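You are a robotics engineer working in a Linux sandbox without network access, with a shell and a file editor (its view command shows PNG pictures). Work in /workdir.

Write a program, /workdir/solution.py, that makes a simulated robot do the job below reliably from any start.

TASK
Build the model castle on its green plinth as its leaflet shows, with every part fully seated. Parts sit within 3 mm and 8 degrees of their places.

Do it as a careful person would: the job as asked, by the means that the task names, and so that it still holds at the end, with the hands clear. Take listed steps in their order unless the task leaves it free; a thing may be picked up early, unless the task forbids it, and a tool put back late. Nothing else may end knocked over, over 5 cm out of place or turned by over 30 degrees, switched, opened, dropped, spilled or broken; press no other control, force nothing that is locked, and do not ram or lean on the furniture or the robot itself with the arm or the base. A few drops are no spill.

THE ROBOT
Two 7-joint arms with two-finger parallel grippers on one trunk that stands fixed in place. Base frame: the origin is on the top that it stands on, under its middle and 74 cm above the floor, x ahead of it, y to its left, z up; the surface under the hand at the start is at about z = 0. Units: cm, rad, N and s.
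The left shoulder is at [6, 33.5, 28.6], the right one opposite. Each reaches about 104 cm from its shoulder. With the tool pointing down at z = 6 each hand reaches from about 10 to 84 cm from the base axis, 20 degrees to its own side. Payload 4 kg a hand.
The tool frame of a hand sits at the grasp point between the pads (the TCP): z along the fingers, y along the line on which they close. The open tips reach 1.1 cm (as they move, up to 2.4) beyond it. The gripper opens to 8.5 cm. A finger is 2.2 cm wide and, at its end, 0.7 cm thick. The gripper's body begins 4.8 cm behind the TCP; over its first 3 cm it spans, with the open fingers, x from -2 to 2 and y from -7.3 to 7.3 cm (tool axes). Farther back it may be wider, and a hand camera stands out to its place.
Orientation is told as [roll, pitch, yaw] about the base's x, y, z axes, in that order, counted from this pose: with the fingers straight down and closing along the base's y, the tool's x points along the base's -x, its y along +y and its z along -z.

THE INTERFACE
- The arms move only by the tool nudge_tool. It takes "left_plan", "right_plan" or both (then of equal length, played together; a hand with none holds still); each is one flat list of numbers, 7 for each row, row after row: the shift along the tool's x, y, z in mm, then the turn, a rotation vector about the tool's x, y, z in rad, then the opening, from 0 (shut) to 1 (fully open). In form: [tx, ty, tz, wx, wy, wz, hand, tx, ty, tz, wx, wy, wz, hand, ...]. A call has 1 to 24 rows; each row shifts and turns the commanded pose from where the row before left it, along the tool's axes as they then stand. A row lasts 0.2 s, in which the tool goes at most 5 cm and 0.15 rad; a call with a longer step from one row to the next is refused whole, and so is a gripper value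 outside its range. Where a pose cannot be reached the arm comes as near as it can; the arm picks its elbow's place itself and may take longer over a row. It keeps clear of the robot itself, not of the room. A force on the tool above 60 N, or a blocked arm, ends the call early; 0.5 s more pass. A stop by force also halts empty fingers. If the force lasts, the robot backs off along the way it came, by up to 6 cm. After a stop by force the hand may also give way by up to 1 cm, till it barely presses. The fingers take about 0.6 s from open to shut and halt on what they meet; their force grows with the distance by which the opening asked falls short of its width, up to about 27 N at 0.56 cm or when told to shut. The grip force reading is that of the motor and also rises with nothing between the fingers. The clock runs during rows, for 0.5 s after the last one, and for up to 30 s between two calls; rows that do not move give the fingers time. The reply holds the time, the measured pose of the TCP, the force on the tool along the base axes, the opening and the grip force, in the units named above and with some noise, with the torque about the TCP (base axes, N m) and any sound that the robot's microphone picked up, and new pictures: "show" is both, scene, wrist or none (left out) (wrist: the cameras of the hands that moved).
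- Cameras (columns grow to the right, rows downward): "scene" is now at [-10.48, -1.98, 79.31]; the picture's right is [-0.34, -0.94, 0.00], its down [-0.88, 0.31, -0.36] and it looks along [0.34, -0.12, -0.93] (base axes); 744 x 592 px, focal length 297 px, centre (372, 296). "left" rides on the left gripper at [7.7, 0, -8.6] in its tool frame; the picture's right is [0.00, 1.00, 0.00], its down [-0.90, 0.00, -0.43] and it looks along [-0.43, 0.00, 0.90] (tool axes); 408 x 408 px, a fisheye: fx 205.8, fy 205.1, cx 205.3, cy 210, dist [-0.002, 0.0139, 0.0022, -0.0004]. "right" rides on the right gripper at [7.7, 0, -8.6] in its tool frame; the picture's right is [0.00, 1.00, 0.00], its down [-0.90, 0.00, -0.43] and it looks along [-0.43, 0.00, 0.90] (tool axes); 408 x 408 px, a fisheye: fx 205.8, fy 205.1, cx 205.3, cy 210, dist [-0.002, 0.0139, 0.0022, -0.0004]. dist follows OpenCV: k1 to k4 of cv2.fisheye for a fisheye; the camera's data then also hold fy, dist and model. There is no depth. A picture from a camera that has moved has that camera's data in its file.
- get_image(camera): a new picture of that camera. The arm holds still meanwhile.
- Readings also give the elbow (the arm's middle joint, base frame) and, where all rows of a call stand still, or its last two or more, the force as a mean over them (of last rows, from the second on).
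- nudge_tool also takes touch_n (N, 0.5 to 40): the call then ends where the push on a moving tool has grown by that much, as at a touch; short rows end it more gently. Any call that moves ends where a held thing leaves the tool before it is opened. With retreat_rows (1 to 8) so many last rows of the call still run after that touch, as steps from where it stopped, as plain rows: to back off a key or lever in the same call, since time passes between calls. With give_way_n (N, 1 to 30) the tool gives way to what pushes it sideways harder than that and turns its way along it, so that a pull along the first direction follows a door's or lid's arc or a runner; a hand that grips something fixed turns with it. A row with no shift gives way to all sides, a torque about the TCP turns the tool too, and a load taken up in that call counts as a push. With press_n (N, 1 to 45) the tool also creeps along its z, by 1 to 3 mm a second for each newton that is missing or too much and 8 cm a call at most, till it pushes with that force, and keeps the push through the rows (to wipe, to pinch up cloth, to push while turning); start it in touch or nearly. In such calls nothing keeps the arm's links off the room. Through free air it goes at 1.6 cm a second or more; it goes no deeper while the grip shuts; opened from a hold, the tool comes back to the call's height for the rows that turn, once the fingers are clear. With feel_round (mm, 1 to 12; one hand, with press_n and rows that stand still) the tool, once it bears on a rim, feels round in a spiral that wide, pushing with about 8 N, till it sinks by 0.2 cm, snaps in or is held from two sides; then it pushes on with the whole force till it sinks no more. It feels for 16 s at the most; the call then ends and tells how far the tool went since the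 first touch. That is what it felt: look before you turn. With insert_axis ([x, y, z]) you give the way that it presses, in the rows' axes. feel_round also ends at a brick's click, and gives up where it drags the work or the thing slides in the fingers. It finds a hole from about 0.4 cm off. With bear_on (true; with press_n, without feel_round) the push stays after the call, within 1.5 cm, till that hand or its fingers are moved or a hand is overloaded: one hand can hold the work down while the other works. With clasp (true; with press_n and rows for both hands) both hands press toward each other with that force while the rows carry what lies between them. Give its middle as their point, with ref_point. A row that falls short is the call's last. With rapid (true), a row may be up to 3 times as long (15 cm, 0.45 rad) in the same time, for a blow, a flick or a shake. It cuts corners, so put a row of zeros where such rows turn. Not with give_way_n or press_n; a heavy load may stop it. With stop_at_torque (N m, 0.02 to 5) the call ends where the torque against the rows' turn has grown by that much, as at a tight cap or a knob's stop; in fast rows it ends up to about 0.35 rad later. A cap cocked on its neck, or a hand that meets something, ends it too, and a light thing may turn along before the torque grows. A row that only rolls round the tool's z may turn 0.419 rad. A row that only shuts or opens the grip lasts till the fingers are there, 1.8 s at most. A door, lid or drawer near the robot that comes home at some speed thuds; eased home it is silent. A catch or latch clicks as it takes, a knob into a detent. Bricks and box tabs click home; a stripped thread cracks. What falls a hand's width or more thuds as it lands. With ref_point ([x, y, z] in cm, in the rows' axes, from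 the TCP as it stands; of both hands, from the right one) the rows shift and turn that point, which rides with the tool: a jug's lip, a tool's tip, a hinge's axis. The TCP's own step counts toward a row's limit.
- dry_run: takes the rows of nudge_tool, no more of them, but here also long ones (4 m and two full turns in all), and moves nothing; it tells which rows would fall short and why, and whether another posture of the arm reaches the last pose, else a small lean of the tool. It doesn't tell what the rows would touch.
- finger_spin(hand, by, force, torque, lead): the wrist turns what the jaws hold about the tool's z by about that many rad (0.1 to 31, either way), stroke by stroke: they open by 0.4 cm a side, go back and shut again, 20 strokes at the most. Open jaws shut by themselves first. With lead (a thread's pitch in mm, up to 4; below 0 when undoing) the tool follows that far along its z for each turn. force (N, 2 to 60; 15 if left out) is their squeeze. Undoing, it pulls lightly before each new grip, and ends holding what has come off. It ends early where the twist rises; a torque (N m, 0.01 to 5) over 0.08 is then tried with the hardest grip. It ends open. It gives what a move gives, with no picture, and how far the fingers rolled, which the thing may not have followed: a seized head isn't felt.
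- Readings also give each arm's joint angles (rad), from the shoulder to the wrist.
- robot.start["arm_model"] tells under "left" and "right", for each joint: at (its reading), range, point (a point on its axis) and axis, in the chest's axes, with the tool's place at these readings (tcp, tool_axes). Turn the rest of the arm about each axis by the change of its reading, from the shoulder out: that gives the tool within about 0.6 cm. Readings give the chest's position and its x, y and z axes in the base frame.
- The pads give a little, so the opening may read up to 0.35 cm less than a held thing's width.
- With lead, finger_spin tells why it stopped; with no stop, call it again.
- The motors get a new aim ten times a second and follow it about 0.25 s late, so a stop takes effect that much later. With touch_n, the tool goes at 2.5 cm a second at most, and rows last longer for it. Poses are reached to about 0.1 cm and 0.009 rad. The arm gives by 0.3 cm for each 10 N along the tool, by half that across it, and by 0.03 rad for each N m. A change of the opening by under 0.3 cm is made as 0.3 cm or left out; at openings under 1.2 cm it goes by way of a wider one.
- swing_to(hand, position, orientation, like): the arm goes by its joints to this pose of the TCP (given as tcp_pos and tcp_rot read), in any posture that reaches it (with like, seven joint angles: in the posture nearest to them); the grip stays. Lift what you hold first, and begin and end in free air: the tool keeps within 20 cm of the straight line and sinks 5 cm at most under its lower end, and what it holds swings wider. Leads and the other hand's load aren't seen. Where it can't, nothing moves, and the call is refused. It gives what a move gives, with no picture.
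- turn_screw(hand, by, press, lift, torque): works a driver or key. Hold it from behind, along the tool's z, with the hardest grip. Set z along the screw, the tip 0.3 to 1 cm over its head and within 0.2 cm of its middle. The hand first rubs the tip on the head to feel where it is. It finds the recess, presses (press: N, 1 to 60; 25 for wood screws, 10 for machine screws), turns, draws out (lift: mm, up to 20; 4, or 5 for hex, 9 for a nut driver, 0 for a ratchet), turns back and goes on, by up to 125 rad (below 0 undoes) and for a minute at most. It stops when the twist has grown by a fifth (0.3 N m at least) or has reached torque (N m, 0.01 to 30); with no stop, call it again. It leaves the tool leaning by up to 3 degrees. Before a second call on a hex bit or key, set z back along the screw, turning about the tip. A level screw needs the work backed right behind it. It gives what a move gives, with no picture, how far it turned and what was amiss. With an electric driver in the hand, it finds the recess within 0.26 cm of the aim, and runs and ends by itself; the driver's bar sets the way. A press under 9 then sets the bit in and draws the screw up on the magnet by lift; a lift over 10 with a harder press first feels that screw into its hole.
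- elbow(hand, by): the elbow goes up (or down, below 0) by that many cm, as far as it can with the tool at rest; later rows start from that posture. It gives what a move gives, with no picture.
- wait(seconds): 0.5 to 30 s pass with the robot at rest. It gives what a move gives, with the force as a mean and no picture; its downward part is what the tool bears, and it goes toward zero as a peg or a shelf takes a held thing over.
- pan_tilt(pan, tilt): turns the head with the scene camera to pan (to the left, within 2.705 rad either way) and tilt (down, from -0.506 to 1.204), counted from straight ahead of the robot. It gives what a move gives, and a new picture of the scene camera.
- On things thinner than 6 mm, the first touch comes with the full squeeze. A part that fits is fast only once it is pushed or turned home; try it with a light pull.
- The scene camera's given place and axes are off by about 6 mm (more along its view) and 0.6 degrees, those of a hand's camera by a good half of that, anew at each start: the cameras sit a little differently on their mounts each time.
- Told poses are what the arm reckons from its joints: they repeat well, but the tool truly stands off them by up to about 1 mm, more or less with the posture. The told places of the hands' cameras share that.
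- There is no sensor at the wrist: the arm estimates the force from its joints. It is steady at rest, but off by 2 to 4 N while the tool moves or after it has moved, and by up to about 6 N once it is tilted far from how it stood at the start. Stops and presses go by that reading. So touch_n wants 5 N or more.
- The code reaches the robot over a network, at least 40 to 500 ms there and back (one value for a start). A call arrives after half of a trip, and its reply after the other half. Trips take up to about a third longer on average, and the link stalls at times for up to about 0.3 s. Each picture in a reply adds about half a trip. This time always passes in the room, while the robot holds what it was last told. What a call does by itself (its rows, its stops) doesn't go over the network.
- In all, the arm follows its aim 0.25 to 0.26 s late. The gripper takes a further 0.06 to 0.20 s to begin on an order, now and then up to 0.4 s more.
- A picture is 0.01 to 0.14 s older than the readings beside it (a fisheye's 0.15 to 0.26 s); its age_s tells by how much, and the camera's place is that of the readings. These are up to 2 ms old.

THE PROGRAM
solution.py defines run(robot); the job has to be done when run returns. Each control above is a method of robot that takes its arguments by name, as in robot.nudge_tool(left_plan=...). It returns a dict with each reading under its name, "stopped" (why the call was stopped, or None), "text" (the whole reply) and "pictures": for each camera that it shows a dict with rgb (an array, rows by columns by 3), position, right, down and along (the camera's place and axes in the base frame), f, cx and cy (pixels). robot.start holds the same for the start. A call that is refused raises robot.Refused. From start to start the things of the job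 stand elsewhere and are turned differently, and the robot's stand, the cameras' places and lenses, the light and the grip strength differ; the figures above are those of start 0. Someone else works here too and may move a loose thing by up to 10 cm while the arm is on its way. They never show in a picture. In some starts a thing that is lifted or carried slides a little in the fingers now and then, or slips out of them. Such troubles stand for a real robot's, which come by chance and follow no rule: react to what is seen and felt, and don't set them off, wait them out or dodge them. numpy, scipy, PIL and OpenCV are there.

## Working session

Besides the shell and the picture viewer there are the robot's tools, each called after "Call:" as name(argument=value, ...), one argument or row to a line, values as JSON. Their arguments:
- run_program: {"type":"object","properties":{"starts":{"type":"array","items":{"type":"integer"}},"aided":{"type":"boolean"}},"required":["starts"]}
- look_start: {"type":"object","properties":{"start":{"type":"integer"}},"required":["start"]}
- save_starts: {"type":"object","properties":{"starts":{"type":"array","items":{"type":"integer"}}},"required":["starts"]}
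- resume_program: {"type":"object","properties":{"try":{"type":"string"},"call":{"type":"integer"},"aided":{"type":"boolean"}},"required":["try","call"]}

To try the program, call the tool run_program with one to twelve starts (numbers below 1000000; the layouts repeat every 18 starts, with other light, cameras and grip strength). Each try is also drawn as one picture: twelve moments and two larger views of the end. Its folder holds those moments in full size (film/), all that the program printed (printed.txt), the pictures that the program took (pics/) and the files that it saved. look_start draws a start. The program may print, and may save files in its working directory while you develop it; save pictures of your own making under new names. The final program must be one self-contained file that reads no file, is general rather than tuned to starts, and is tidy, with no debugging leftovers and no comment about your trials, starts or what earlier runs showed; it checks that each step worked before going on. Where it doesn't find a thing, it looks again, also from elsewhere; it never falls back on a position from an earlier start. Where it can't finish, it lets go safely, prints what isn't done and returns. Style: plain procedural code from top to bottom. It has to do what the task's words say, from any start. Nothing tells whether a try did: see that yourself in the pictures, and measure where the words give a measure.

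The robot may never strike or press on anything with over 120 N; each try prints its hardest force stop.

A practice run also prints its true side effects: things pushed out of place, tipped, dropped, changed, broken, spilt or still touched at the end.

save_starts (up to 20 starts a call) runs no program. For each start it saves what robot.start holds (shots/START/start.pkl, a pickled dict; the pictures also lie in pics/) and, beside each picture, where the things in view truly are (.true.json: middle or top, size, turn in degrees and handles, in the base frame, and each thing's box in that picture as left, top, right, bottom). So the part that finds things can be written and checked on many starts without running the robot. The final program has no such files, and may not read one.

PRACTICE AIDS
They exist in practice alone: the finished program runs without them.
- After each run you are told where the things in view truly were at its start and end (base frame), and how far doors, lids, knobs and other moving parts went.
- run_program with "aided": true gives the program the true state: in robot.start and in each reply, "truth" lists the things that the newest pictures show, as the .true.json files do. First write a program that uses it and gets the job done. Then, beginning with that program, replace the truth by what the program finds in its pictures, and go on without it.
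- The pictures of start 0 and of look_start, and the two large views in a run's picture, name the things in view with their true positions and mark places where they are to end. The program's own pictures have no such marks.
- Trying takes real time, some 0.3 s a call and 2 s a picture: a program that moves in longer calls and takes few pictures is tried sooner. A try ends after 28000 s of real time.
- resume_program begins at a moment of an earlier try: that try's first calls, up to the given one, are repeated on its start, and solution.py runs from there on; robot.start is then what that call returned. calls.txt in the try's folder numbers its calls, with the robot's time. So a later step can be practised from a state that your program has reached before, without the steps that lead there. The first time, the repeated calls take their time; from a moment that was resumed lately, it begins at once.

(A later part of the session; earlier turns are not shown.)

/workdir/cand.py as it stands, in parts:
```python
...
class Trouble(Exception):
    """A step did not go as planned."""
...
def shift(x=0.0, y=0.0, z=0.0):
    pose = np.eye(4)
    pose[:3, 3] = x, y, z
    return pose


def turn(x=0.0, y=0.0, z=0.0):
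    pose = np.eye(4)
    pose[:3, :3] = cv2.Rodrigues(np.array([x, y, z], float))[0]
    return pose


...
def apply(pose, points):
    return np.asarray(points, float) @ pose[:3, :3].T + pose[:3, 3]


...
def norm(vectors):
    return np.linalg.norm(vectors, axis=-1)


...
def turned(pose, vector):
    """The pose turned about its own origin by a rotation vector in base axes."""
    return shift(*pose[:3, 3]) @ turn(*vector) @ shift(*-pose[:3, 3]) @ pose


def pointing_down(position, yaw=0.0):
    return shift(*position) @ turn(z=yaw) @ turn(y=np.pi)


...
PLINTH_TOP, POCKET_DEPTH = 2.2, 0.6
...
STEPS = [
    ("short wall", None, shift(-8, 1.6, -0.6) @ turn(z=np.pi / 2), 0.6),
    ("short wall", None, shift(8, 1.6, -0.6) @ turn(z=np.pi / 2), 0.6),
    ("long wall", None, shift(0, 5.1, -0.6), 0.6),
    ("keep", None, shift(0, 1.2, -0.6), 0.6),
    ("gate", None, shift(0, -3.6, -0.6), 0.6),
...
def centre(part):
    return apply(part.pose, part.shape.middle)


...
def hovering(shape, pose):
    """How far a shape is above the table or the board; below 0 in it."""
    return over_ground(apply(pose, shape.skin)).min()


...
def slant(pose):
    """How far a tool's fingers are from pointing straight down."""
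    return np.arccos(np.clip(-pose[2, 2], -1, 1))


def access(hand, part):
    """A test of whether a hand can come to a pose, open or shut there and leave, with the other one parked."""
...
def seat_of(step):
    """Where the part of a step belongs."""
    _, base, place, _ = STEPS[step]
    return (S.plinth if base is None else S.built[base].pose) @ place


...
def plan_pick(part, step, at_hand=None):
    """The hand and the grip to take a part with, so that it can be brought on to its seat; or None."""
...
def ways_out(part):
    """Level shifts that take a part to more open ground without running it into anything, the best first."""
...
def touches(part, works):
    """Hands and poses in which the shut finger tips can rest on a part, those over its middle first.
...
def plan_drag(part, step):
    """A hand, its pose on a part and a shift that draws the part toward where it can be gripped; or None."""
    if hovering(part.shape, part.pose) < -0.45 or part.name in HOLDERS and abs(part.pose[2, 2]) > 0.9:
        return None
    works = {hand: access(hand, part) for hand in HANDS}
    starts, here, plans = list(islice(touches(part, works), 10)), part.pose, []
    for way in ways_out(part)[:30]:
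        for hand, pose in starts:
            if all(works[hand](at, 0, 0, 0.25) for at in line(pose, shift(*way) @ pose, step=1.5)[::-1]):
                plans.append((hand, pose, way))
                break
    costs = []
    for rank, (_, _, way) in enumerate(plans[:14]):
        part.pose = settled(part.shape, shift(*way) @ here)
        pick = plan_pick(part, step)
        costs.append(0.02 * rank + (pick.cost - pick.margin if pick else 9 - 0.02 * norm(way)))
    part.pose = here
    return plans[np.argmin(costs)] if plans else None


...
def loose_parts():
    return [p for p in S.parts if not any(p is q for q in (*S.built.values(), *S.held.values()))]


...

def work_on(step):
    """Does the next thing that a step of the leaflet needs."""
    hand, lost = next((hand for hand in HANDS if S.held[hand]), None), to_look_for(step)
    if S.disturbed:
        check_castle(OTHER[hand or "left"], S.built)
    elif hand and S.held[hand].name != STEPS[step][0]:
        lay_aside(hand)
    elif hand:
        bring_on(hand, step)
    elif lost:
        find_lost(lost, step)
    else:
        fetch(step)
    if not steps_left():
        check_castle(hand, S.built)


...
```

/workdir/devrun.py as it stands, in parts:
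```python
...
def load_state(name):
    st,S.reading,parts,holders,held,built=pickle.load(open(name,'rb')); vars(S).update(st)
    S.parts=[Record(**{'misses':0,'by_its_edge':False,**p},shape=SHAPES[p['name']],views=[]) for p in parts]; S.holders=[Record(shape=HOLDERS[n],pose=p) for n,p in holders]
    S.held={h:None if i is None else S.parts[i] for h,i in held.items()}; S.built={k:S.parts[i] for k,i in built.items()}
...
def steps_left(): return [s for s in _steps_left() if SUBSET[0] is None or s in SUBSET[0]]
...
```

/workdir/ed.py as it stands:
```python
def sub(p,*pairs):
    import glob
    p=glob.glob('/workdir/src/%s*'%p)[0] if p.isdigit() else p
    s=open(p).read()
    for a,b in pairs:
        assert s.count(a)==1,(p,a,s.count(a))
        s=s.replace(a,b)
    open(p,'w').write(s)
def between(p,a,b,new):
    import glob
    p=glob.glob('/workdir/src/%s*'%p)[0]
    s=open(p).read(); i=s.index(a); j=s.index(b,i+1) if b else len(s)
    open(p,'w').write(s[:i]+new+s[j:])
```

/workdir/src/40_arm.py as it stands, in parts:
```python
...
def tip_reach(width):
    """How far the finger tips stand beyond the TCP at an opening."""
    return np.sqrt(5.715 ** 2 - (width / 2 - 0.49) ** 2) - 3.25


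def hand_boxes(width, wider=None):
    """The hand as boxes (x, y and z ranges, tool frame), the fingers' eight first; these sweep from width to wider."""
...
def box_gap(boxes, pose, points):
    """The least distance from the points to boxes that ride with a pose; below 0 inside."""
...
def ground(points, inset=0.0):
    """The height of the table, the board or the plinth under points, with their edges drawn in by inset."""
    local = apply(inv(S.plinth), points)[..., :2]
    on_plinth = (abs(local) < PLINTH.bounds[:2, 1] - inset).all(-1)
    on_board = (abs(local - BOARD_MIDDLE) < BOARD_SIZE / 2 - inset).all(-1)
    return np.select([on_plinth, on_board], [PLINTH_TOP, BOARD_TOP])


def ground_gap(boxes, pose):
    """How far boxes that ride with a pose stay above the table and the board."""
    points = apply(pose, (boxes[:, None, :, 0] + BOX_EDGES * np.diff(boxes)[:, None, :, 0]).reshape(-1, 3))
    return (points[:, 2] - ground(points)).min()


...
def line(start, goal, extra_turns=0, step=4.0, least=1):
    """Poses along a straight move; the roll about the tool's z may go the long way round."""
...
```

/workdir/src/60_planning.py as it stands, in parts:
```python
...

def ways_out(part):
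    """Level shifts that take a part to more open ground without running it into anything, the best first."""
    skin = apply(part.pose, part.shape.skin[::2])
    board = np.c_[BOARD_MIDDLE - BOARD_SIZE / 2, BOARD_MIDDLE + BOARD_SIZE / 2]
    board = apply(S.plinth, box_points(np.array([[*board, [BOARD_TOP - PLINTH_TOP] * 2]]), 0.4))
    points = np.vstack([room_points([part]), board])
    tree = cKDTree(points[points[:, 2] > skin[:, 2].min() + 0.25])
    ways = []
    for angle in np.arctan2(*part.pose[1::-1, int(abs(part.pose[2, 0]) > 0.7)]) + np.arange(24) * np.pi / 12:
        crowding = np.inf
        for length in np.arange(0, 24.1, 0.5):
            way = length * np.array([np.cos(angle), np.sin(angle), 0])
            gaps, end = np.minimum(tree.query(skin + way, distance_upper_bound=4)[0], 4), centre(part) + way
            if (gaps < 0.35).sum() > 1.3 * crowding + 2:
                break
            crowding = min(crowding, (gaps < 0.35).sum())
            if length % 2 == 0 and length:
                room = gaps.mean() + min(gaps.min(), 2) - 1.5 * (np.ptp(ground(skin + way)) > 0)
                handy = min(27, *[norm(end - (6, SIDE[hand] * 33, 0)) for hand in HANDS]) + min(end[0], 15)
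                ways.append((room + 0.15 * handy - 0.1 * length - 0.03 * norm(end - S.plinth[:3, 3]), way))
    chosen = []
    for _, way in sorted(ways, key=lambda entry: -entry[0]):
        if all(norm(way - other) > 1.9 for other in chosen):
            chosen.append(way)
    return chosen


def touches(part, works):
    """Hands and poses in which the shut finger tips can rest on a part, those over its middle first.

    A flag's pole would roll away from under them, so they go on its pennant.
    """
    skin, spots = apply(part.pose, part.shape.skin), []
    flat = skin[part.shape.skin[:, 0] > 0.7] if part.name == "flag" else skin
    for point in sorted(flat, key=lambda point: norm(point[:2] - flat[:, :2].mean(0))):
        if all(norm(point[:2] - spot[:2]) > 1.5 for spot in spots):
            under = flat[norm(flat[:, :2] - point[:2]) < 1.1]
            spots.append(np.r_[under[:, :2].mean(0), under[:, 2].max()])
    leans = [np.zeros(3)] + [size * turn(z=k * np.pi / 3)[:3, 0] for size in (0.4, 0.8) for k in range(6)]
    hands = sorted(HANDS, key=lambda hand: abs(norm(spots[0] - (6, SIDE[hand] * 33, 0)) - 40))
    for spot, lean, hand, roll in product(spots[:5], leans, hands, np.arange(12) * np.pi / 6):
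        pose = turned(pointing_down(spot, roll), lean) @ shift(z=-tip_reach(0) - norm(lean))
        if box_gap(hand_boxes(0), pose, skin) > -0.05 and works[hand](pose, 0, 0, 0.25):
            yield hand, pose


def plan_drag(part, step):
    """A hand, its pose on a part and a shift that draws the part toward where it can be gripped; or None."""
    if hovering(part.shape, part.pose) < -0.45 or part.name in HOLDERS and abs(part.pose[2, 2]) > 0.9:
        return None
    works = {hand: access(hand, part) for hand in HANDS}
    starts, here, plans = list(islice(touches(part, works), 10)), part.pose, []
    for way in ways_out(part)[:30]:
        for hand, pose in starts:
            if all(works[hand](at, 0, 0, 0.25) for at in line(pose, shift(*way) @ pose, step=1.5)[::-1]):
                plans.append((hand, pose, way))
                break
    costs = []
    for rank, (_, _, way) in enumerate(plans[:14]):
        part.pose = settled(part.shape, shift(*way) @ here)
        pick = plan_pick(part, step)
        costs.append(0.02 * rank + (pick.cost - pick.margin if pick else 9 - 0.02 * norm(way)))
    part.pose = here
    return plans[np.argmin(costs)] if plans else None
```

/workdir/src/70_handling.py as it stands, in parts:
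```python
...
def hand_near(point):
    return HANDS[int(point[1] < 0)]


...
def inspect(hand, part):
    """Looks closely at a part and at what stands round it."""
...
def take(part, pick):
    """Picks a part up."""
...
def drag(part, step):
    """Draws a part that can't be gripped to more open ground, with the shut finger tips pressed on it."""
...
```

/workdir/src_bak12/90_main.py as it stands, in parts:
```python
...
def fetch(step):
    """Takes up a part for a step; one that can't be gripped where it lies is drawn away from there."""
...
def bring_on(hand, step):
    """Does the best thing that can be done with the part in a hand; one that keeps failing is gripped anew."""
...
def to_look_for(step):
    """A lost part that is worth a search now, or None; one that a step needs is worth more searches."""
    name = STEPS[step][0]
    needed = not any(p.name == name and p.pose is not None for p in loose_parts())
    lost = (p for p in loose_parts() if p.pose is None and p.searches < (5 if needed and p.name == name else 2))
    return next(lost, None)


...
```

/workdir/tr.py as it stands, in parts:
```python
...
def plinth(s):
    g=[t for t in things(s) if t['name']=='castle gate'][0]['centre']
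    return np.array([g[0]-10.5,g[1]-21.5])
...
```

```bash
cd /workdir && cat > t52.py <<'E'
from t19 import *
import sys
load_state('runs/037_start52/state1550.pkl'); S.dead_ends=[]; S.told=set()
part=[p for p in S.parts if p.name=='flag'][0]
part.pose=shift(z=0.25)@part.pose
L=inv(S.plinth)@part.pose
print('flag in plinth frame: tip',L[:3,3],'axis',L[:3,2],'pennant',L[:3,0], 'plinth',S.plinth[:3,3],S.plinth[:3,0])
t=time.time(); print(plan_pick(part,14),time.time()-t)
works={h:access(h,part) for h in HANDS}
t=time.time()
for h,p in islice(touches(part,works),6): print(h,apply(inv(S.plinth),apply(p,(0,0,tip_reach(0)))),slant(p))
print(time.time()-t)
print([ (inv(S.plinth)[:3,:3]@w).round(1) for w in ways_out(part)[:12]])
E
python3 t52.py; ls runs/037_start52/pics | tail -12
```

```text
flag in plinth frame: tip [11.68  5.07 -0.01] axis [ 0.59 -0.8  -0.12] pennant [ 0.63  0.55 -0.56] plinth [30.47  1.54  2.15] [ 0. -1.  0.]
namespace(hand='right', spin=array([[1., 0., 0., 0.],
       [0., 1., 0., 0.],
       [0., 0., 1., 0.],
       [0., 0., 0., 1.]]), pose=array([[ 0.  ,  1.  ,  0.  ,  0.  ],
       [-0.  ,  0.  , -1.  ,  2.24],
       [-1.  ,  0.  ,  0.  ,  1.95],
       [ 0.  ,  0.  ,  0.  ,  1.  ]]), width=0.5, depth=0.22, play=0.7, margin=0.15, cost=np.float64(0.9754402630660018)) 4.474233388900757
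right [14.82  2.93 -0.38] 0.8
right [14.82  2.93 -0.38] 0.8
left [14.82  2.93 -0.38] 0.8
left [14.82  2.93 -0.38] 0.8
0.7624392509460449
[array([13.4, 19.9,  0. ]), array([  3.9, -19.6,  -0. ]), array([  4.2, -21.6,  -0. ]), array([  9.7, -19.8,  -0. ]), array([  4.6, -23.6,  -0. ]), array([ 10.6, -21.6,  -0. ]), array([ 1.8,  0.9, -0. ]), array([ 1.7, -1.1, -0. ]), array([0.1, 2. , 0. ]), array([1.3, 3.8, 0. ]), array([ 3.6,  1.8, -0. ]), array([ 0.8, -3.9, -0. ])]
979_left.json
979_left.png
981_left.json
981_left.png
984_left.json
984_left.png
995_right.json
995_right.png
997_right.json
997_right.png
999_right.json
999_right.png
```

```bash
cd /workdir && sed -n 618,657p runs/037_start52/dbg.txt | cut -c1-190
```

```text
1195 2660 | before grip 0.49 0.39 [0.10 0.02 -0.00] T[-0.01 0.12 -0.01] yaw-2 tilt 2/3 <ov155>
1198 2666 | closed 0.03 False 0.47 0.50 (0.20 -0.10 0.50)
1199 2669 | action place
1200 2672 | INJECT drop [4.16 -10.11 9.00]
1202 2676 | TROUBLE the flag has slipped out of the right hand
1202 2676 | elbow right [0.02 0.46 -0.93 1.90 0.43 0.99 0.43]
1205 2680 | elbow right [-0.62 0.70 -0.91 2.19 -0.46 0.61 1.76]
1212 2691 | plinth 0.49 [-0.027 -0.004 -0.001] -1.07 
1212 2692 | seat 13 4 0.41 0.41 0.03 0.07 0.59 0 T[-0.06 0.06 -0.09] yaw-0 tilt 0/0 <ov156>
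1212 2692 | seat 12 4 0.43 0.46 0.06 0.15 0.91 0 T[-0.02 -0.06 -0.04] yaw+0 tilt 0/0 <ov157>
1212 2692 | seat 11 4 0.47 0.48 0.05 0.14 0.92 0 T[-0.13 0.05 -0.04] yaw+0 tilt 0/0 <ov158>
1212 2693 | seat 6 4 0.44 0.46 0.10 0.12 0.34 0 T[-0.10 -0.04 -0.09] yaw-0 tilt 0/0 <ov159>
1212 2694 | seat 2 4 0.42 0.44 0.09 0.19 0.45 0 T[-0.04 0.04 -0.04] yaw-0 tilt 0/0 <ov160>
1212 2694 | seat 1 4 0.37 0.37 0.09 0.17 0.41 0 T[-0.04 0.04 -0.04] yaw-0 tilt 0/0 <ov161>
1212 2695 | seat 0 4 0.39 0.40 0.04 0.06 0.47 0 T[-0.03 0.04 -0.04] yaw-0 tilt 0/0 <ov162>
1216 2703 | elbow right [0.38 0.58 0.69 2.04 -0.90 1.28 2.97]
1223 2713 | search 1 ((flag 0.88 [34.15 -12.29 1.25] T[-0.05 0.11 -0.15] yaw+0 tilt 98/98))
1228 2732 | elbow right [0.91 0.46 1.11 2.23 -0.97 1.07 -2.26]
1231 2736 | recheck flag 0.88 0.93 0.60 [-0.00 -0.04 0.17] T[-0.05 0.11 -0.15] yaw+0 tilt 98/98
1231 2738 | inspected flag 3 0.93 0.60 [-0.009 -0.003 0.043] T[-0.06 0.11 -0.11] yaw+1 tilt 97/98
1231 2751 | DRAG right [35.10 -12.43 3.46] 0.80 [2.24 -5.57 0.00]
1232 2759 | elbow right [0.62 1.05 0.43 1.03 -0.42 1.81 -2.81]
1236 2781 | dragged [2.13 -5.19 -0.02] (-3.70 5.70 7.90) None
1246 2803 | plinth 0.46 [-0.007 -0.024 -0.000] 0.55 
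1246 2803 | seat 13 4 0.40 0.41 0.08 0.13 0.60 0 T[-0.07 0.03 -0.09] yaw-0 tilt 0/0 <ov163>
1246 2804 | seat 12 4 0.46 0.48 0.06 0.14 0.92 0 T[-0.02 -0.08 -0.04] yaw+0 tilt 0/0 <ov164>
1246 2804 | seat 11 4 0.40 0.47 0.06 0.12 0.95 0 T[-0.14 0.02 -0.04] yaw+0 tilt 0/0 <ov165>
1246 2805 | seat 6 4 0.43 0.45 0.12 0.15 0.42 0 T[-0.11 -0.07 -0.09] yaw-0 tilt 0/0 <ov166>
1246 2806 | seat 2 4 0.43 0.44 0.08 0.15 0.45 0 T[-0.04 0.02 -0.04] yaw-0 tilt 0/0 <ov167>
1246 2806 | seat 1 4 0.39 0.39 0.09 0.14 0.40 0 T[-0.04 0.02 -0.04] yaw-0 tilt 0/0 <ov168>
1246 2807 | seat 0 4 0.41 0.42 0.06 0.14 0.48 0 T[-0.04 0.02 -0.04] yaw-0 tilt 0/0 <ov169>
1246 2807 | elbow right [0.75 0.53 -1.08 2.02 1.05 1.24 2.29]
1254 2825 | elbow right [0.79 0.63 0.62 1.57 -0.41 1.40 -1.59]
1259 2833 | search 1 ((flag 0.92 [34.08 -12.39 1.42] T[-0.12 0.01 0.02] yaw+1 tilt 99/98))
1265 2859 | elbow right [1.42 0.36 1.42 2.37 -0.96 0.81 -2.42]
1268 2864 | recheck flag 0.92 0.96 0.64 [-0.03 0.06 0.02] T[-0.12 0.01 0.02] yaw+1 tilt 99/98
1268 2866 | inspected flag 3 0.92 0.60 [-0.020 0.043 -0.041] T[-0.14 0.05 -0.02] yaw+1 tilt 98/98
1268 2886 | DRAG right [35.04 -12.49 3.54] 0.80 [2.24 -5.56 0.00]
1272 2918 | dragged [2.22 -5.27 -0.00] (0.20 5.00 6.30) None
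1282 2935 | plinth 0.49 [-0.028 -0.017 -0.000] -0.69 
```

```bash
cd /workdir && cat > e7.py <<'E'
from ed import *
between('60','def touches(part, works):','def plan_drag(part, step):','''def touches(part, works):
    """Hands and poses in which the shut finger tips rest on a part, flat or with an edge; those over its middle first."""
    skin, spots = apply(part.pose, part.shape.skin), []
    firm = skin[part.shape.skin[:, 0] < 0.3] if part.name == "flag" else skin
    for point in sorted(firm, key=lambda point: norm(point[:2] - firm[:, :2].mean(0))):
        if all(norm(point[:2] - spot[:2]) > 1.2 for spot in spots):
            under = firm[norm(firm[:, :2] - point[:2]) < 1.1]
            spots.append(np.r_[under[:, :2].mean(0), under[:, 2].max()])
    tips = np.array(list(product((1.1, -1.1), (0.7, -0.7), [tip_reach(0)])))
    hands = sorted(HANDS, key=lambda hand: abs(norm(spots[0] - (6, SIDE[hand] * 33, 0)) - 40))
    for lean, spot, toward, hand, roll in product((0, 0.4, 0.8), spots[:5], headings(part, 12), hands, range(4)):
        pose = turn(z=toward) @ turn(y=lean) @ pointing_down((0, 0, 0), roll * np.pi / 2)
        ends = apply(pose, tips)
        pose = shift(*spot - ends[ends[:, 2] < ends[:, 2].min() + 0.01].mean(0)) @ pose
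        if box_gap(hand_boxes(0), pose, skin) > -0.05 and works[hand](pose, 0, 0, 0.25):
            yield hand, pose


''')
sub('60',('''def ways_out(part):''','''def headings(part, count):
    """Level directions in which a part can be worked on; across its pole, a flag would roll away."""
    if part.name == "flag":
        return np.arctan2(*part.pose[1::-1, 2]) + np.array([0, np.pi])
    return np.arctan2(*part.pose[1::-1, int(abs(part.pose[2, 0]) > 0.7)]) + np.arange(count) * 2 * np.pi / count


def ways_out(part):'''),
('''    for angle in np.arctan2(*part.pose[1::-1, int(abs(part.pose[2, 0]) > 0.7)]) + np.arange(24) * np.pi / 12:''','''    for angle in headings(part, 24):'''))
E
cat ed.py; python3 e7.py; sed -n '/^def headings/,/^def plan_drag/p' src/60_planning.py | head -70
```

```text
def sub(p,*pairs):
    import glob
    p=glob.glob('/workdir/src/%s*'%p)[0] if p.isdigit() else p
    s=open(p).read()
    for a,b in pairs:
        assert s.count(a)==1,(p,a,s.count(a))
        s=s.replace(a,b)
    open(p,'w').write(s)
def between(p,a,b,new):
    import glob
    p=glob.glob('/workdir/src/%s*'%p)[0]
    s=open(p).read(); i=s.index(a); j=s.index(b,i+1) if b else len(s)
    open(p,'w').write(s[:i]+new+s[j:])
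def headings(part, count):
    """Level directions in which a part can be worked on; across its pole, a flag would roll away."""
    if part.name == "flag":
        return np.arctan2(*part.pose[1::-1, 2]) + np.array([0, np.pi])
    return np.arctan2(*part.pose[1::-1, int(abs(part.pose[2, 0]) > 0.7)]) + np.arange(count) * 2 * np.pi / count


def ways_out(part):
    """Level shifts that take a part to more open ground without running it into anything, the best first."""
    skin = apply(part.pose, part.shape.skin[::2])
    board = np.c_[BOARD_MIDDLE - BOARD_SIZE / 2, BOARD_MIDDLE + BOARD_SIZE / 2]
    board = apply(S.plinth, box_points(np.array([[*board, [BOARD_TOP - PLINTH_TOP] * 2]]), 0.4))
    points = np.vstack([room_points([part]), board])
    tree = cKDTree(points[points[:, 2] > skin[:, 2].min() + 0.25])
    ways = []
    for angle in headings(part, 24):
        crowding = np.inf
        for length in np.arange(0, 24.1, 0.5):
            way = length * np.array([np.cos(angle), np.sin(angle), 0])
            gaps, end = np.minimum(tree.query(skin + way, distance_upper_bound=4)[0], 4), centre(part) + way
            if (gaps < 0.35).sum() > 1.3 * crowding + 2:
                break
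            crowding = min(crowding, (gaps < 0.35).sum())
            if length % 2 == 0 and length:
                room = gaps.mean() + min(gaps.min(), 2) - 1.5 * (np.ptp(ground(skin + way)) > 0)
                handy = min(27, *[norm(end - (6, SIDE[hand] * 33, 0)) for hand in HANDS]) + min(end[0], 15)
                ways.append((room + 0.15 * handy - 0.1 * length - 0.03 * norm(end - S.plinth[:3, 3]), way))
    chosen = []
    for _, way in sorted(ways, key=lambda entry: -entry[0]):
        if all(norm(way - other) > 1.9 for other in chosen):
            chosen.append(way)
    return chosen


def touches(part, works):
    """Hands and poses in which the shut finger tips rest on a part, flat or with an edge; those over its middle first."""
    skin, spots = apply(part.pose, part.shape.skin), []
    firm = skin[part.shape.skin[:, 0] < 0.3] if part.name == "flag" else skin
    for point in sorted(firm, key=lambda point: norm(point[:2] - firm[:, :2].mean(0))):
        if all(norm(point[:2] - spot[:2]) > 1.2 for spot in spots):
            under = firm[norm(firm[:, :2] - point[:2]) < 1.1]
            spots.append(np.r_[under[:, :2].mean(0), under[:, 2].max()])
    tips = np.array(list(product((1.1, -1.1), (0.7, -0.7), [tip_reach(0)])))
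    hands = sorted(HANDS, key=lambda hand: abs(norm(spots[0] - (6, SIDE[hand] * 33, 0)) - 40))
    for lean, spot, toward, hand, roll in product((0, 0.4, 0.8), spots[:5], headings(part, 12), hands, range(4)):
        pose = turn(z=toward) @ turn(y=lean) @ pointing_down((0, 0, 0), roll * np.pi / 2)
        ends = apply(pose, tips)
        pose = shift(*spot - ends[ends[:, 2] < ends[:, 2].min() + 0.01].mean(0)) @ pose
        if box_gap(hand_boxes(0), pose, skin) > -0.05 and works[hand](pose, 0, 0, 0.25):
            yield hand, pose


def plan_drag(part, step):
```

```bash
cd /workdir && cp src_bak12/60_planning.py src/ && cat > e7.py <<'E'
from ed import *
between('60','def touches(part, works):','def plan_drag(part, step):','''def touches(part, works):
    """Hands and poses in which the shut finger tips can rest on a part, those over its middle first."""
    skin, spots = apply(part.pose, part.shape.skin), []
    firm = skin[part.shape.skin[:, 0] < 0.3] if part.name == "flag" else skin
    for point in sorted(firm, key=lambda point: norm(point[:2] - firm[:, :2].mean(0))):
        if all(norm(point[:2] - spot[:2]) > 1.5 for spot in spots):
            under = firm[norm(firm[:, :2] - point[:2]) < 1.1]
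            spots.append(np.r_[under[:, :2].mean(0), under[:, 2].max()])
    leans = [np.zeros(3)] + [size * turn(z=heading(part) + k * np.pi / 4)[:3, 0] for size in (0.4, 0.8) for k in range(8)]
    hands, boxes = sorted(HANDS, key=lambda hand: abs(norm(spots[0] - (6, SIDE[hand] * 33, 0)) - 40)), hand_boxes(0)
    for spot, lean, hand, roll in product(spots[:5], leans, hands, heading(part) + np.arange(12) * np.pi / 6):
        aim = turned(pointing_down(spot, roll), lean)
        ahead = apply(inv(aim), firm)
        pose = aim @ shift(z=ahead[(abs(ahead[:, :2]) < (1.1, 0.7)).all(1), 2].min(initial=9) - tip_reach(0))
        if ground_gap(boxes, pose) > 0.12 and box_gap(boxes, pose, firm) > -0.05 and works[hand](pose, 0, 0, 0.25):
            yield hand, pose


''')
sub('60',('''def ways_out(part):
    """Level shifts that take a part to more open ground without running it into anything, the best first."""''','''def heading(part):
    """The level direction of a part's length."""
    return np.arctan2(*part.pose[1::-1, Z if part.name == "flag" else Y if abs(part.pose[2, 0]) > 0.7 else X])


def ways_out(part):
    """Level shifts that take a part to more open ground without running it into anything, the best first.

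    A flag is only drawn along its pole; sideways it would roll away from under the fingers.
    """'''),
('''    for angle in np.arctan2(*part.pose[1::-1, int(abs(part.pose[2, 0]) > 0.7)]) + np.arange(24) * np.pi / 12:''','''    for angle in heading(part) + np.arange(0, 24, 12 if part.name == "flag" else 1) * np.pi / 12:'''))
E
python3 e7.py; cat >> t52.py <<'E'
part.pose=shift(z=-0.1)@part.pose
t=time.time(); r=plan_drag(part,14); print(r and (r[0],apply(inv(S.plinth),apply(r[1],(0,0,tip_reach(0)))),slant(r[1]),inv(S.plinth)[:3,:3]@r[2]),time.time()-t)
E
python3 t52.py | tail -n +7
```

```text
       [-1.  ,  0.  ,  0.  ,  1.95],
       [ 0.  ,  0.  ,  0.  ,  1.  ]]), width=0.5, depth=0.22, play=0.7, margin=0.15, cost=np.float64(0.9754402630660018)) 4.493715763092041
right [13.74  2.29 -0.3 ] 0.39999999999999997
right [13.74  2.29 -0.3 ] 0.39999999999999997
left [13.74  2.29 -0.3 ] 0.39999999999999997
left [13.74  2.29 -0.3 ] 0.39999999999999997
right [13.67  2.39 -0.01] 0.40000000000000024
right [13.63  2.45  0.18] 0.4000000000000005
1.1648905277252197
[array([ 1.2, -1.6, -0. ]), array([ 2.4, -3.2, -0. ]), array([-1.2,  1.6,  0. ])]
None 0.00012063980102539062
```

```bash
cd /workdir && (timeout 560 python3 t46.py flag 4 40 > o1 2>&1 &  timeout 560 python3 t46.py flag 9 40 > o2 2>&1; wait); cat o1 o2 | cut -c1-250
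```

```text
  u -0.8 v -1.8 yaw 284 gap -7.5 NONE
  u -0.2 v 0.0 yaw 345 gap -7.5 NONE
  u -4.0 v 6.2 yaw 329 gap -3.6 NONE
  u -8.9 v 0.2 yaw 26 gap -5.5 NONE
  u 6.8 v 0.7 yaw 32 gap -6.7 NONE
  u -14.8 v -7.1 yaw 26 gap 0.4 drag
  u -0.4 v 0.0 yaw 215 gap -7.5 NONE
  u 6.6 v -4.6 yaw 272 gap -5.5 NONE
  u 0.4 v -3.1 yaw 66 gap -6.5 NONE
  u -7.3 v -5.4 yaw 149 gap -3.7 NONE
  u -5.0 v 3.5 yaw 22 gap -5.5 NONE
  u -5.9 v 3.8 yaw 282 gap -5.5 NONE
  u -8.2 v 10.3 yaw 48 gap 0.1 drag
  u 10.6 v 5.4 yaw 297 gap -2.2 drag
  u -9.4 v 10.7 yaw 329 gap 0.8 drag
  u -9.4 v -0.8 yaw 50 gap -4.7 NONE
  u -6.4 v 0.8 yaw 338 gap -6.6 NONE
flag [(('near', 'drag'), 3), (('near', 'hand over tight'), 5), (('off', 'hand over tight'), 15), (('off', 'lay aside tight'), 3), (('on', 'NONE'), 13), (('on', 'drag'), 1)] 328s
  u -14.9 v -9.7 yaw 48 gap 1.0 drag
  u 9.6 v 1.0 yaw 222 gap -4.7 drag
  u 3.6 v 1.9 yaw 286 gap -7.5 NONE
  u 4.2 v 0.3 yaw 205 gap -7.4 NONE
  u -5.4 v 4.4 yaw 146 gap -5.0 NONE
  u 5.3 v -0.4 yaw 249 gap -7.3 NONE
  u -5.7 v 6.1 yaw 179 gap -2.5 drag
  u -12.6 v 6.0 yaw 302 gap 0.3 drag
  u 2.8 v 1.5 yaw 123 gap -7.4 NONE
  u -3.7 v 0.0 yaw 205 gap -7.5 NONE
  u 1.8 v 3.9 yaw 275 gap -6.4 NONE
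  u -12.8 v -2.0 yaw 235 gap 0.3 drag
  u -6.0 v 3.8 yaw 285 gap -5.5 NONE
  u -2.8 v 1.7 yaw 277 gap -7.4 NONE
  u -12.5 v -4.6 yaw 287 gap 0.4 drag
  u 0.4 v 4.5 yaw 301 gap -5.8 NONE
  u 0.3 v 3.3 yaw 301 gap -7.1 NONE
  u 1.1 v -1.6 yaw 194 gap -7.5 NONE
flag [(('near', 'drag'), 4), (('near', 'hand over tight'), 2), (('near', 'lay aside tight'), 2), (('off', 'hand over tight'), 15), (('off', 'lay aside tight'), 3), (('on', 'NONE'), 12), (('on', 'drag'), 2)] 431s
```

```bash
cd /workdir && grep -n -A14 "^def hovering\|^def settled\|^def over_ground" src/30_finding.py | cut -c1-170 | head -60; cat slips.py | head -30
```

```text
190:def over_ground(points):
191-    """How high a thing's points are over the ground; a step that it barely overlaps stands beside it."""
192-    return points[:, 2] - np.minimum(ground(points), ground(points, inset=0.4).max())
193-
194-
195:def hovering(shape, pose):
196-    """How far a shape is above the table or the board; below 0 in it."""
197-    return over_ground(apply(pose, shape.skin)).min()
198-
199-
200:def settled(shape, pose):
201-    """The pose near this one in which a shape rests on the table, the board or both."""
202-    for _ in range(2):
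203-        points = apply(pose, shape.skin)
204-        pivot, gaps = np.array([*apply(pose, shape.middle)[:2], points[:, 2].max()]), over_ground(points)
205-        x, y = (points - pivot)[gaps < gaps.min() + 1.2, :2].T
206-        lift, *lean = linprog([1, 0, 0], -np.c_[np.ones(len(x)), y, -x], gaps[gaps < gaps.min() + 1.2],
207-                              bounds=[(None, None), (-0.25, 0.25), (-0.25, 0.25)]).x
208-        pose = shift(*pivot + lift * UP) @ turn(*lean) @ shift(*-pivot) @ pose
209-    return pose
210-
211-
212-def distance(shape, pose, other):
213-    """How far apart two poses of a shape are, at the most."""
214-    points = shape.skin[::10]
import dev,glob,numpy as np,sys
for d in sorted(glob.glob('runs/0[12]*_start*')):
    try: L=dev.read(d)
    except Exception: continue
    grip={};
    for i,(n,kw,r) in enumerate(L):
        if 'left_grip_width' not in r: continue
        for h in('left','right'):
            w,f=r[h+'_grip_width'],r[h+'_finger_force']; p=np.array(r[h+'_tcp_pos'])
            if h not in grip and f>15 and w>.2: grip[h]=[i,r['time'],p,w,0,p,0]
            elif h in grip:
                g=grip[h]; g[4]+=np.linalg.norm(p-g[5]); g[5]=p
                if 'left the tool' in str(r.get('stopped')) and h in str(r['stopped']) and kw.get(h+'_plan',[0])[-1]==0:
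                    pl=next((t['centre'] for _,_,q in L for t in q.get('truth',[]) if 'plinth' in t['name']),None)
                    print(d[5:],h,'w%.1f'%g[3],'calls',i-g[0],'t %.1f'%(r['time']-g[1]),'path %.0f'%g[4],'rel plinth',(p-pl).round() if pl is not None else p,str(r['stopped'])[:20]); del grip[h]
                elif f<10 or w<.1: del grip[h]
```

```bash
cd /workdir && grep -n "RATING =" src/*.py; cat > e7.py <<'E'
from ed import *
sub('60',('''    if hovering(part.shape, part.pose) < -0.45 or part.name in HOLDERS and abs(part.pose[2, 2]) > 0.9:
        return None
''','''    doubtful = part.rating < GOOD_RATING and hovering(part.shape, part.pose) < -0.45
    if doubtful or part.name in HOLDERS and abs(part.pose[2, 2]) > 0.9:
        return None
'''),
('''    return (S.plinth if base is None else S.built[base].pose) @ place
''','''    return (S.plinth if base is None else S.built[base].pose if base in S.built else seat_of(base)) @ place
'''))
sub('90',('''def work_on(step):''','''def to_fetch(step):
    """The step whose part is taken next: a later one's if that has fallen onto this one's seat."""
    seat = cKDTree(apply(seat_of(step), SHAPES[STEPS[step][0]].skin))
    names = [p.name for p in loose_parts() if p.pose is not None and seat.query(apply(p.pose, p.shape.skin))[0].min() < 0.5]
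    return next((later for later in steps_left() if STEPS[later][0] in names), step)


def work_on(step):'''))
E
python3 e7.py; python3 t52.py | tail -n 1; sed -n 260,454p src/40_arm.py
```

```text
src/30_finding.py:6:GOOD_RATING, FAIR_RATING, LEAST_RATING = 0.58, 0.47, 0.38
None 1.547694444656372
        postures = follow(hand, start.joints, [*way, *then])
        if postures:
            return postures[len(way) - 1] if tree is None or links_clear(postures[len(way) - 1:], tree) else None
    return None


def obstacles(hand, without=()):
    """Points on all that an arm has to miss."""
    return np.vstack([room_points(without), arm_points(OTHER[hand])])


def paced(postures, gently):
    """A path through postures in rows so short that the arm has no cause to pick another place for its elbow."""
    most = 0.05 if gently else 0.18
    return [pose for a, b in zip(postures, postures[1:])
            for pose in line(a.pose, b.pose, least=int(abs(b.joints - a.joints).max() / most) + 1)]


def find_route(hand, goal, then=(), margin=1.5, tidy=True):
    """A clear path to the goal from which the arm can go on through the poses of then."""
    points = obstacles(hand)
    tree, now = cKDTree(points), posture_at(hand, joints_of(hand))
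    now.pose = S.command[hand]
    for path in routes(hand, now.pose, goal):
        postures = follow(hand, now.joints, [*path, *then])
        if not postures or tidy and swivel(postures[-1]) > 0.6 or not links_clear(postures, tree, now):
            continue
        if path_clear(hand, [now.pose, *path], points, margin, SAG if tidy else 0):
            return paced([now, *postures[:len(path)]], gently=S.held[hand] and S.held[hand].by_its_edge)
    return None


def tool(hand):
    """The measured pose of a tool."""
    pose = shift(*S.reading[hand + "_tcp_pos"])
    pose[:3, :3] = Rotation.from_euler("xyz", S.reading[hand + "_tcp_rot"]).as_matrix()
    return pose @ turn(y=np.pi)


def joints_of(hand):
    return np.array(S.reading[hand + "_joint angles"], float)


def opening(hand):
    return min(S.reading[hand + "_grip_width"], FULL_OPENING)


def order(control, **arguments):
    """Calls one of the robot's controls, keeps its readings and makes sure that the hands still hold their parts."""
    try:
        S.reading = getattr(S.robot, control)(**arguments)
    except S.robot.Refused as refusal:
        raise Trouble(f"{control} was refused: {refusal}") from None
    if "left the tool" in str(S.reading["stopped"]):
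        S.reading = {**S.robot.wait(seconds=1), "stopped": S.reading["stopped"]}  # the fingers are still closing
    for hand, part in S.held.items():
        if part and opening(hand) < 0.08:
            S.held[hand] = None
            if not holder_of(part):
                lose(part, tool(hand)[:3, 3])
            raise Trouble(f"the {part.name} has slipped out of the {hand} hand")


def play(hand, path, width=None, **options):
    """Sends a path as rows; returns False if the robot ended it early."""
    if width is not None:
        S.grip[hand] = float(np.clip(width / FULL_OPENING, 0, 1))
    for first in range(0, len(path), 24):
        rows = []
        for pose in path[first:first + 24]:
            step = inv(S.command[hand]) @ pose
            rows += [*step[:3, 3] * 10, *rotvec(step), S.grip[hand]]
            S.command[hand] = pose
        order("nudge_tool", **{hand + "_plan": [round(float(v), 6) for v in rows]}, **options)
        ended = S.reading["stopped"] or "out of reach" in S.reading["text"]
        lag = inv(S.command[hand]) @ tool(hand)
        share = 1 if ended or options or norm(lag[:3, 3]) > 0.25 else 0.5  # small lags are mostly play in the joints
        S.command[hand] = S.command[hand] @ shift(*lag[:3, 3] * share) @ turn(*rotvec(lag) * share)
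        if ended:
            S.disturbed |= bool(S.reading["stopped"] and not options)
            return False
    return True


def move(hand, goal, width=None, step=4.0):
    """A straight move that is expected to meet nothing."""
    if not play(hand, line(S.command[hand], goal, step=step), width):
        raise Trouble(f"the {hand} hand did not get there: {S.reading['stopped'] or 'out of reach'}")


def raise_elbow(hand):
    """Undoes the drift of an elbow, with the tool at rest, if there is room for that."""
    way = [posture_at(hand, joints_of(hand))]
    for _ in range(40):
        pose, points, axes = arm_pose(hand, way[-1].joints)
        spare = np.linalg.svd(np.vstack([np.cross(axes, pose[:3, 3] - points).T, axes.T]))[2][-1]
        both_ways = [posture_at(hand, way[-1].joints + step * spare) for step in (0.08, -0.08)]
        way.append(max(both_ways, key=lambda posture: posture.points[3, 2]))
    now, top = way[0], way[-1]
    better = abs(top.joints[2]) < abs(now.joints[2]) and top.points[3, 2] > now.points[3, 2] + 1
    if swivel(now) > 0.3 and better and links_clear(way[::2], cKDTree(obstacles(hand)), now):
        dbg('elbow', hand, joints_of(hand))
        order("elbow", hand=hand, by=30)
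        S.command[hand] = tool(hand)


def edge_home(hand):
    """Moves a tool to its home, or else a bit of the way out of the spot that it is in."""
    goal, start = home(hand).pose, S.command[hand]
    higher = [shift(z=z - start[2, 3]) @ start for z in (30, 22) if z > start[2, 3] + 1]
    around = [shift(*np.random.normal(size=3) * 7) @ turned(start, np.random.normal(size=3) * 0.3) for _ in range(30)]
    around.sort(key=lambda stop: norm(stop[:3, 3] - goal[:3, 3]) + 20 * norm(stop[:3, 2] - goal[:3, 2]))
    plain = [goal, upright(start, goal[:3, 3]), *higher, *retreats(hand, start)]
    for stop, margin in [*product(plain, [1.5]), *product([goal, *around], [0.8])]:
        path = find_route(hand, stop, margin=margin, tidy=False)
        if path and play(hand, path):
            return


def swing_home(hand):
    """Swings an arm into its home or parked posture if the way is wide open; tells whether it is in one of them."""
    points, now = obstacles(hand), joints_of(hand)
    if abs(now - HOME_JOINTS).max() < 0.15:
        return True
    for joints in (HOME_JOINTS, PARKED_JOINTS):
        way = [posture_at(hand, between) for between in np.linspace(now, joints, 12)]
        if links_clear(way, cKDTree(points), way[0]) and path_clear(hand, [p.pose for p in way], points, 2.9, SAG):
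            angles = Rotation.from_matrix((way[-1].pose @ turn(y=-np.pi))[:3, :3]).as_euler("xyz")
            dbg('swing', hand, joints_of(hand), joints)
            with suppress(Trouble):
                order("swing_to", hand=hand, position=way[-1].pose[:3, 3].tolist(), orientation=angles.tolist(),
                      like=joints.tolist())
            S.command[hand] = tool(hand)
            return abs(joints_of(hand) - joints).max() < 0.6
    return False


def go_home(hand):
    """Brings an arm back to the posture that all plans start from, or as near to that as it safely can."""
    for _ in range(3):
        edge_home(hand)
        raise_elbow(hand)
        if swing_home(hand):
            return


def open_route(hand, goal, then=(), margin=1.5):
    """A path to a pose in free air, or None; the arm may have to go home first to get one."""
    raise_elbow(hand)
    path = find_route(hand, goal, then, margin)
    if path is None:
        go_home(hand)
        path = find_route(hand, goal, then, margin, tidy=False)
    return path


def travel(hand, goal, then=(), margin=1.5):
    """Goes to a pose in free air, round whatever is in the way; a pose that it can't get to is noted."""
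    path = open_route(hand, goal, then, margin)
    if path is None or not play(hand, path):
        if path is None or not S.reading["stopped"]:
            S.dead_ends.append((hand, goal))
        raise Trouble(f"the {hand} hand did not get there: {path and S.reading['stopped'] or 'no way'}")


def dead_end(hand, pose):
    """Whether a hand has failed at about this pose before."""
    return any(hand == failed and norm(pose[:2, 3] - tried[:2, 3]) < 2.5 and norm(rotvec(inv(tried) @ pose)) < 0.2
               for failed, tried in S.dead_ends)


def set_fingers(hand, width):
    play(hand, [S.command[hand]], width)


def park(hand):
    """Takes a hand out of the other's way, as far as it can get; the other may have to make way for it."""
    goal = posture_at(hand, PARKED_JOINTS).pose
    if norm(tool(hand)[:3, 3] - goal[:3, 3]) > 2:
        path = open_route(hand, goal)
        if path is None:
            dbg('make way for', hand)
            go_home(OTHER[hand])
            path = open_route(hand, goal)
        if path and not play(hand, path) and S.reading["stopped"]:
            raise Trouble(f"the {hand} hand did not get there: {S.reading['stopped']}")


def park_both():
    """Parks the arms from whatever postures they are in; one may have to make way for the other."""
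    for hand in HANDS * 2:
        if abs(joints_of(hand) - PARKED_JOINTS).max() > 0.6:
            with suppress(Trouble):
                go_home(hand)
                park(hand)
```

```bash
cd /workdir && cat > e7.py <<'E'
from ed import *
sub('60',('''points[:, 2] > skin[:, 2].min() + 0.25])''','''points[:, 2] > max(skin[:, 2].min(), ground(centre(part))) + 0.25])'''))
E
python3 e7.py; cat >> t52.py <<'E'
works={h:access(h,part) for h in HANDS}
st=list(islice(touches(part,works),10))
for h,p in st:
    q=inv(S.plinth)@p
    print(h,q[:3,2].round(2),q[:3,1].round(2),round(ground_gap(hand_boxes(0),p),2),[''.join('x.'[works[h](at,0,0,.25)] for at in line(p,shift(*w)@p,step=1.5)) for w in ways_out(part)[:4]])
E
python3 t52.py | tail -n 13
```

```text
1.2756736278533936
[array([ 2.4, -3.2, -0. ]), array([ 1.2, -1.6, -0. ]), array([-1.2,  1.6,  0. ])]
None 1.5248873233795166
right [ 0.23 -0.31 -0.92] [0.81 0.59 0.  ] 0.72 ['xx']
right [ 0.23 -0.31 -0.92] [ 0.42  0.88 -0.19] 0.82 ['.x']
right [ 0.23 -0.31 -0.92] [-0.81 -0.59 -0.  ] 0.72 ['xx']
right [ 0.23 -0.31 -0.92] [-0.42 -0.88  0.19] 0.82 ['.x']
right [ 0.23 -0.31 -0.92] [ 0.07 -0.94  0.34] 0.7 ['.x']
right [ 0.23 -0.31 -0.92] [ 0.55 -0.74  0.39] 0.69 ['xx']
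left [ 0.23 -0.31 -0.92] [0.81 0.59 0.  ] 0.72 ['xx']
left [ 0.23 -0.31 -0.92] [ 0.42  0.88 -0.19] 0.82 ['.x']
left [ 0.23 -0.31 -0.92] [-0.81 -0.59 -0.  ] 0.72 ['xx']
left [ 0.23 -0.31 -0.92] [-0.42 -0.88  0.19] 0.82 ['.x']
```

```bash
cd /workdir && sed -i 's/list(islice(touches(part, works), 10)), part.pose/list(islice(touches(part, works), 60)), part.pose/' src/60_planning.py && python3 t52.py | tail -n 11 | head -1; (timeout 500 python3 t46.py "tower foot" 4 30 > o1 2>&1 &  timeout 500 python3 t46.py roof 9 30 > o2 2>&1; wait); cat o1 o2 | cut -c1-250
```

```text
None 6.737398862838745
tower foot [(('near', 'hand over'), 9), (('near', 'set down'), 4), (('off', 'hand over'), 11), (('off', 'set down'), 6)] 153s
roof [(('near', 'hand over'), 13), (('off', 'hand over'), 17)] 148s
```

```bash
cd /workdir && cat >> t52.py <<'E'
print('holders',[apply(inv(S.plinth),centre(h)).round(1) for h in S.holders if h.pose is not None],[ (p.name,apply(inv(S.plinth),centre(p)).round(1)) for p in loose_parts()])
st=list(touches(part,works)); print(len(st))
ws=ways_out(part)
for k,(h,p) in enumerate(st):
    r=[''.join('x.'[works[h](at,0,0,.25)] for at in line(p,shift(*w)@p,step=1.5)) for w in ws[:2]]
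    if 'x' not in r[0] or 'x' not in r[1]:
        q=inv(S.plinth)@p; print(k,h,q[:3,2].round(2),q[:3,1].round(2),r)
print(ws)
E
python3 t52.py | sed -n '/holders/,$p' | head -20 | cut -c1-250
```

```text
holders [array([14.9,  0.6, -0.6]), array([34.1, 10.8, -0.5])] [('flag', array([13.8,  3.5, -1. ]))]
53Traceback (most recent call last):
  File "/workdir/t52.py", line 26, in <module>
    if 'x' not in r[0] or 'x' not in r[1]:
                                     ~^^^
IndexError: list index out of range
```

```bash
cd /workdir && cp src_bak12/90_main.py src/ && cat > e7.py <<'E'
from ed import *
between('90','def fetch(step):','def bring_on(hand, step):','''def fetch(step):
    """Takes up a part for a step; but first the topmost of any that lie loose on the plinth.

    One that can't be gripped where it lies is drawn away from there.
    """
    found = sorted((p for p in loose_parts() if p.pose is not None), key=lambda p: -centre(p)[2])
    wanted = [p for p in found if ground(centre(p)) == PLINTH_TOP][:1] or [p for p in found if p.name == STEPS[step][0]]
    if not wanted:
        raise Trouble(f"no {STEPS[step][0]} was found")
    its_step = next(later for later in steps_left() if STEPS[later][0] == wanted[0].name)
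    part, pick = min([(p, plan_pick(p, its_step)) for p in wanted], key=lambda plan: plan[1].cost if plan[1] else np.inf)
    hand = pick.hand if pick else hand_near(centre(part))
    inspect(hand, part)
    if part.pose is None or to_look_for(step):
        return
    pick = plan_pick(part, its_step, hand)
    if pick is None or part.misses >= 2 and pick.margin < 0.2:
        return drag(part, its_step)
    dbg('pick', pick.hand, LAST[0], pick.width, pick.cost, pick.margin, slant(pick.pose), slant(part.pose @ pick.spin @ pick.pose))
    return take(part, pick)


''')
E
python3 e7.py; python3 lint.py; cat build.py; sed -n 290,302p src/70_handling.py
```

```text
2493 lines
unused var evidence level
1706 122 leans = [np.zeros(3)] + [size * turn(z=heading(part) + k * n
2392 121 part, pick = min([(p, plan_pick(p, its_step)) for p in wante
import glob,sys
def source(skip=()):
    return ''.join(l for f in sorted(glob.glob('/workdir/src/*.py')) for l in open(f) if not l.strip().startswith('dbg('))
def load(g,skip=()):
    g.setdefault('dbg',lambda *a: None)
    for f in sorted(glob.glob('/workdir/src/*.py')):
        if not any(s in f for s in skip): exec(compile(open(f).read(),f,'exec'),g)
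if __name__=='__main__':
    open('/workdir/solution.py','w').write(source().rstrip()+'\n')
    view, others = photograph(hand), things_near(centre(part), part)
    now = fit_pose(part.shape, part.pose, [view], (0.15, 0.15, 0.01, 0.005, 0.005, 0.03), (6, 4, 3, 2), others)
    colour = max(0.3 * coloured(part.shape, now.pose, [view], others), 0.5 * now.support)  # colours fail in deep shade
    dbg('before grip', now.support, colour, apply(now.pose, part.shape.middle) - centre(part), truth_error(part, now.pose), show=(view, [(part.shape, now.pose)]))
    if now.support + colour < 0.75 * min(part.rating, 0.7) or distance(part.shape, now.pose, part.pose) > 0.5:
        part.views = []
        S.dead_ends.append((hand, goal @ shift(z=-STAND_OFF)))
        raise Trouble(f"the {part.name} is not where it was seen")
    part.pose = by_pennant(part, now.pose, [view]) if now.pose[2, 2] > 0.9 else now.pose
    try:
        close_on(hand, part, pick, to_ground=pick.depth < 0.6 and ground_gap(hand_boxes(pick.width), goal) < 0.35)
    except Trouble:
        part.misses += 1
```

```bash
cd /workdir && cat > e7.py <<'E'
from ed import *
sub('60',('''    leans = [np.zeros(3)] + [size * turn(z=heading(part) + k * np.pi / 4)[:3, 0] for size in (0.4, 0.8) for k in range(8)]
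''','''    sides = [turn(z=heading(part) + k * np.pi / 4)[:3, 0] for k in range(8)]
    leans = [np.zeros(3)] + [size * side for size in (0.4, 0.8) for side in sides]
'''))
sub('90',('''    part, pick = min([(p, plan_pick(p, its_step)) for p in wanted], key=lambda plan: plan[1].cost if plan[1] else np.inf)
''','''    plans = [(p, plan_pick(p, its_step)) for p in wanted]
    part, pick = min(plans, key=lambda plan: plan[1].cost if plan[1] else np.inf)
'''))
E
python3 e7.py; python3 lint.py; echo {} > scen.json; cp devsol.py solution.py; cat solution.py
```

```text
2495 lines
unused var evidence level
import sys; sys.path.insert(0,'/workdir')
from devrun import run
```

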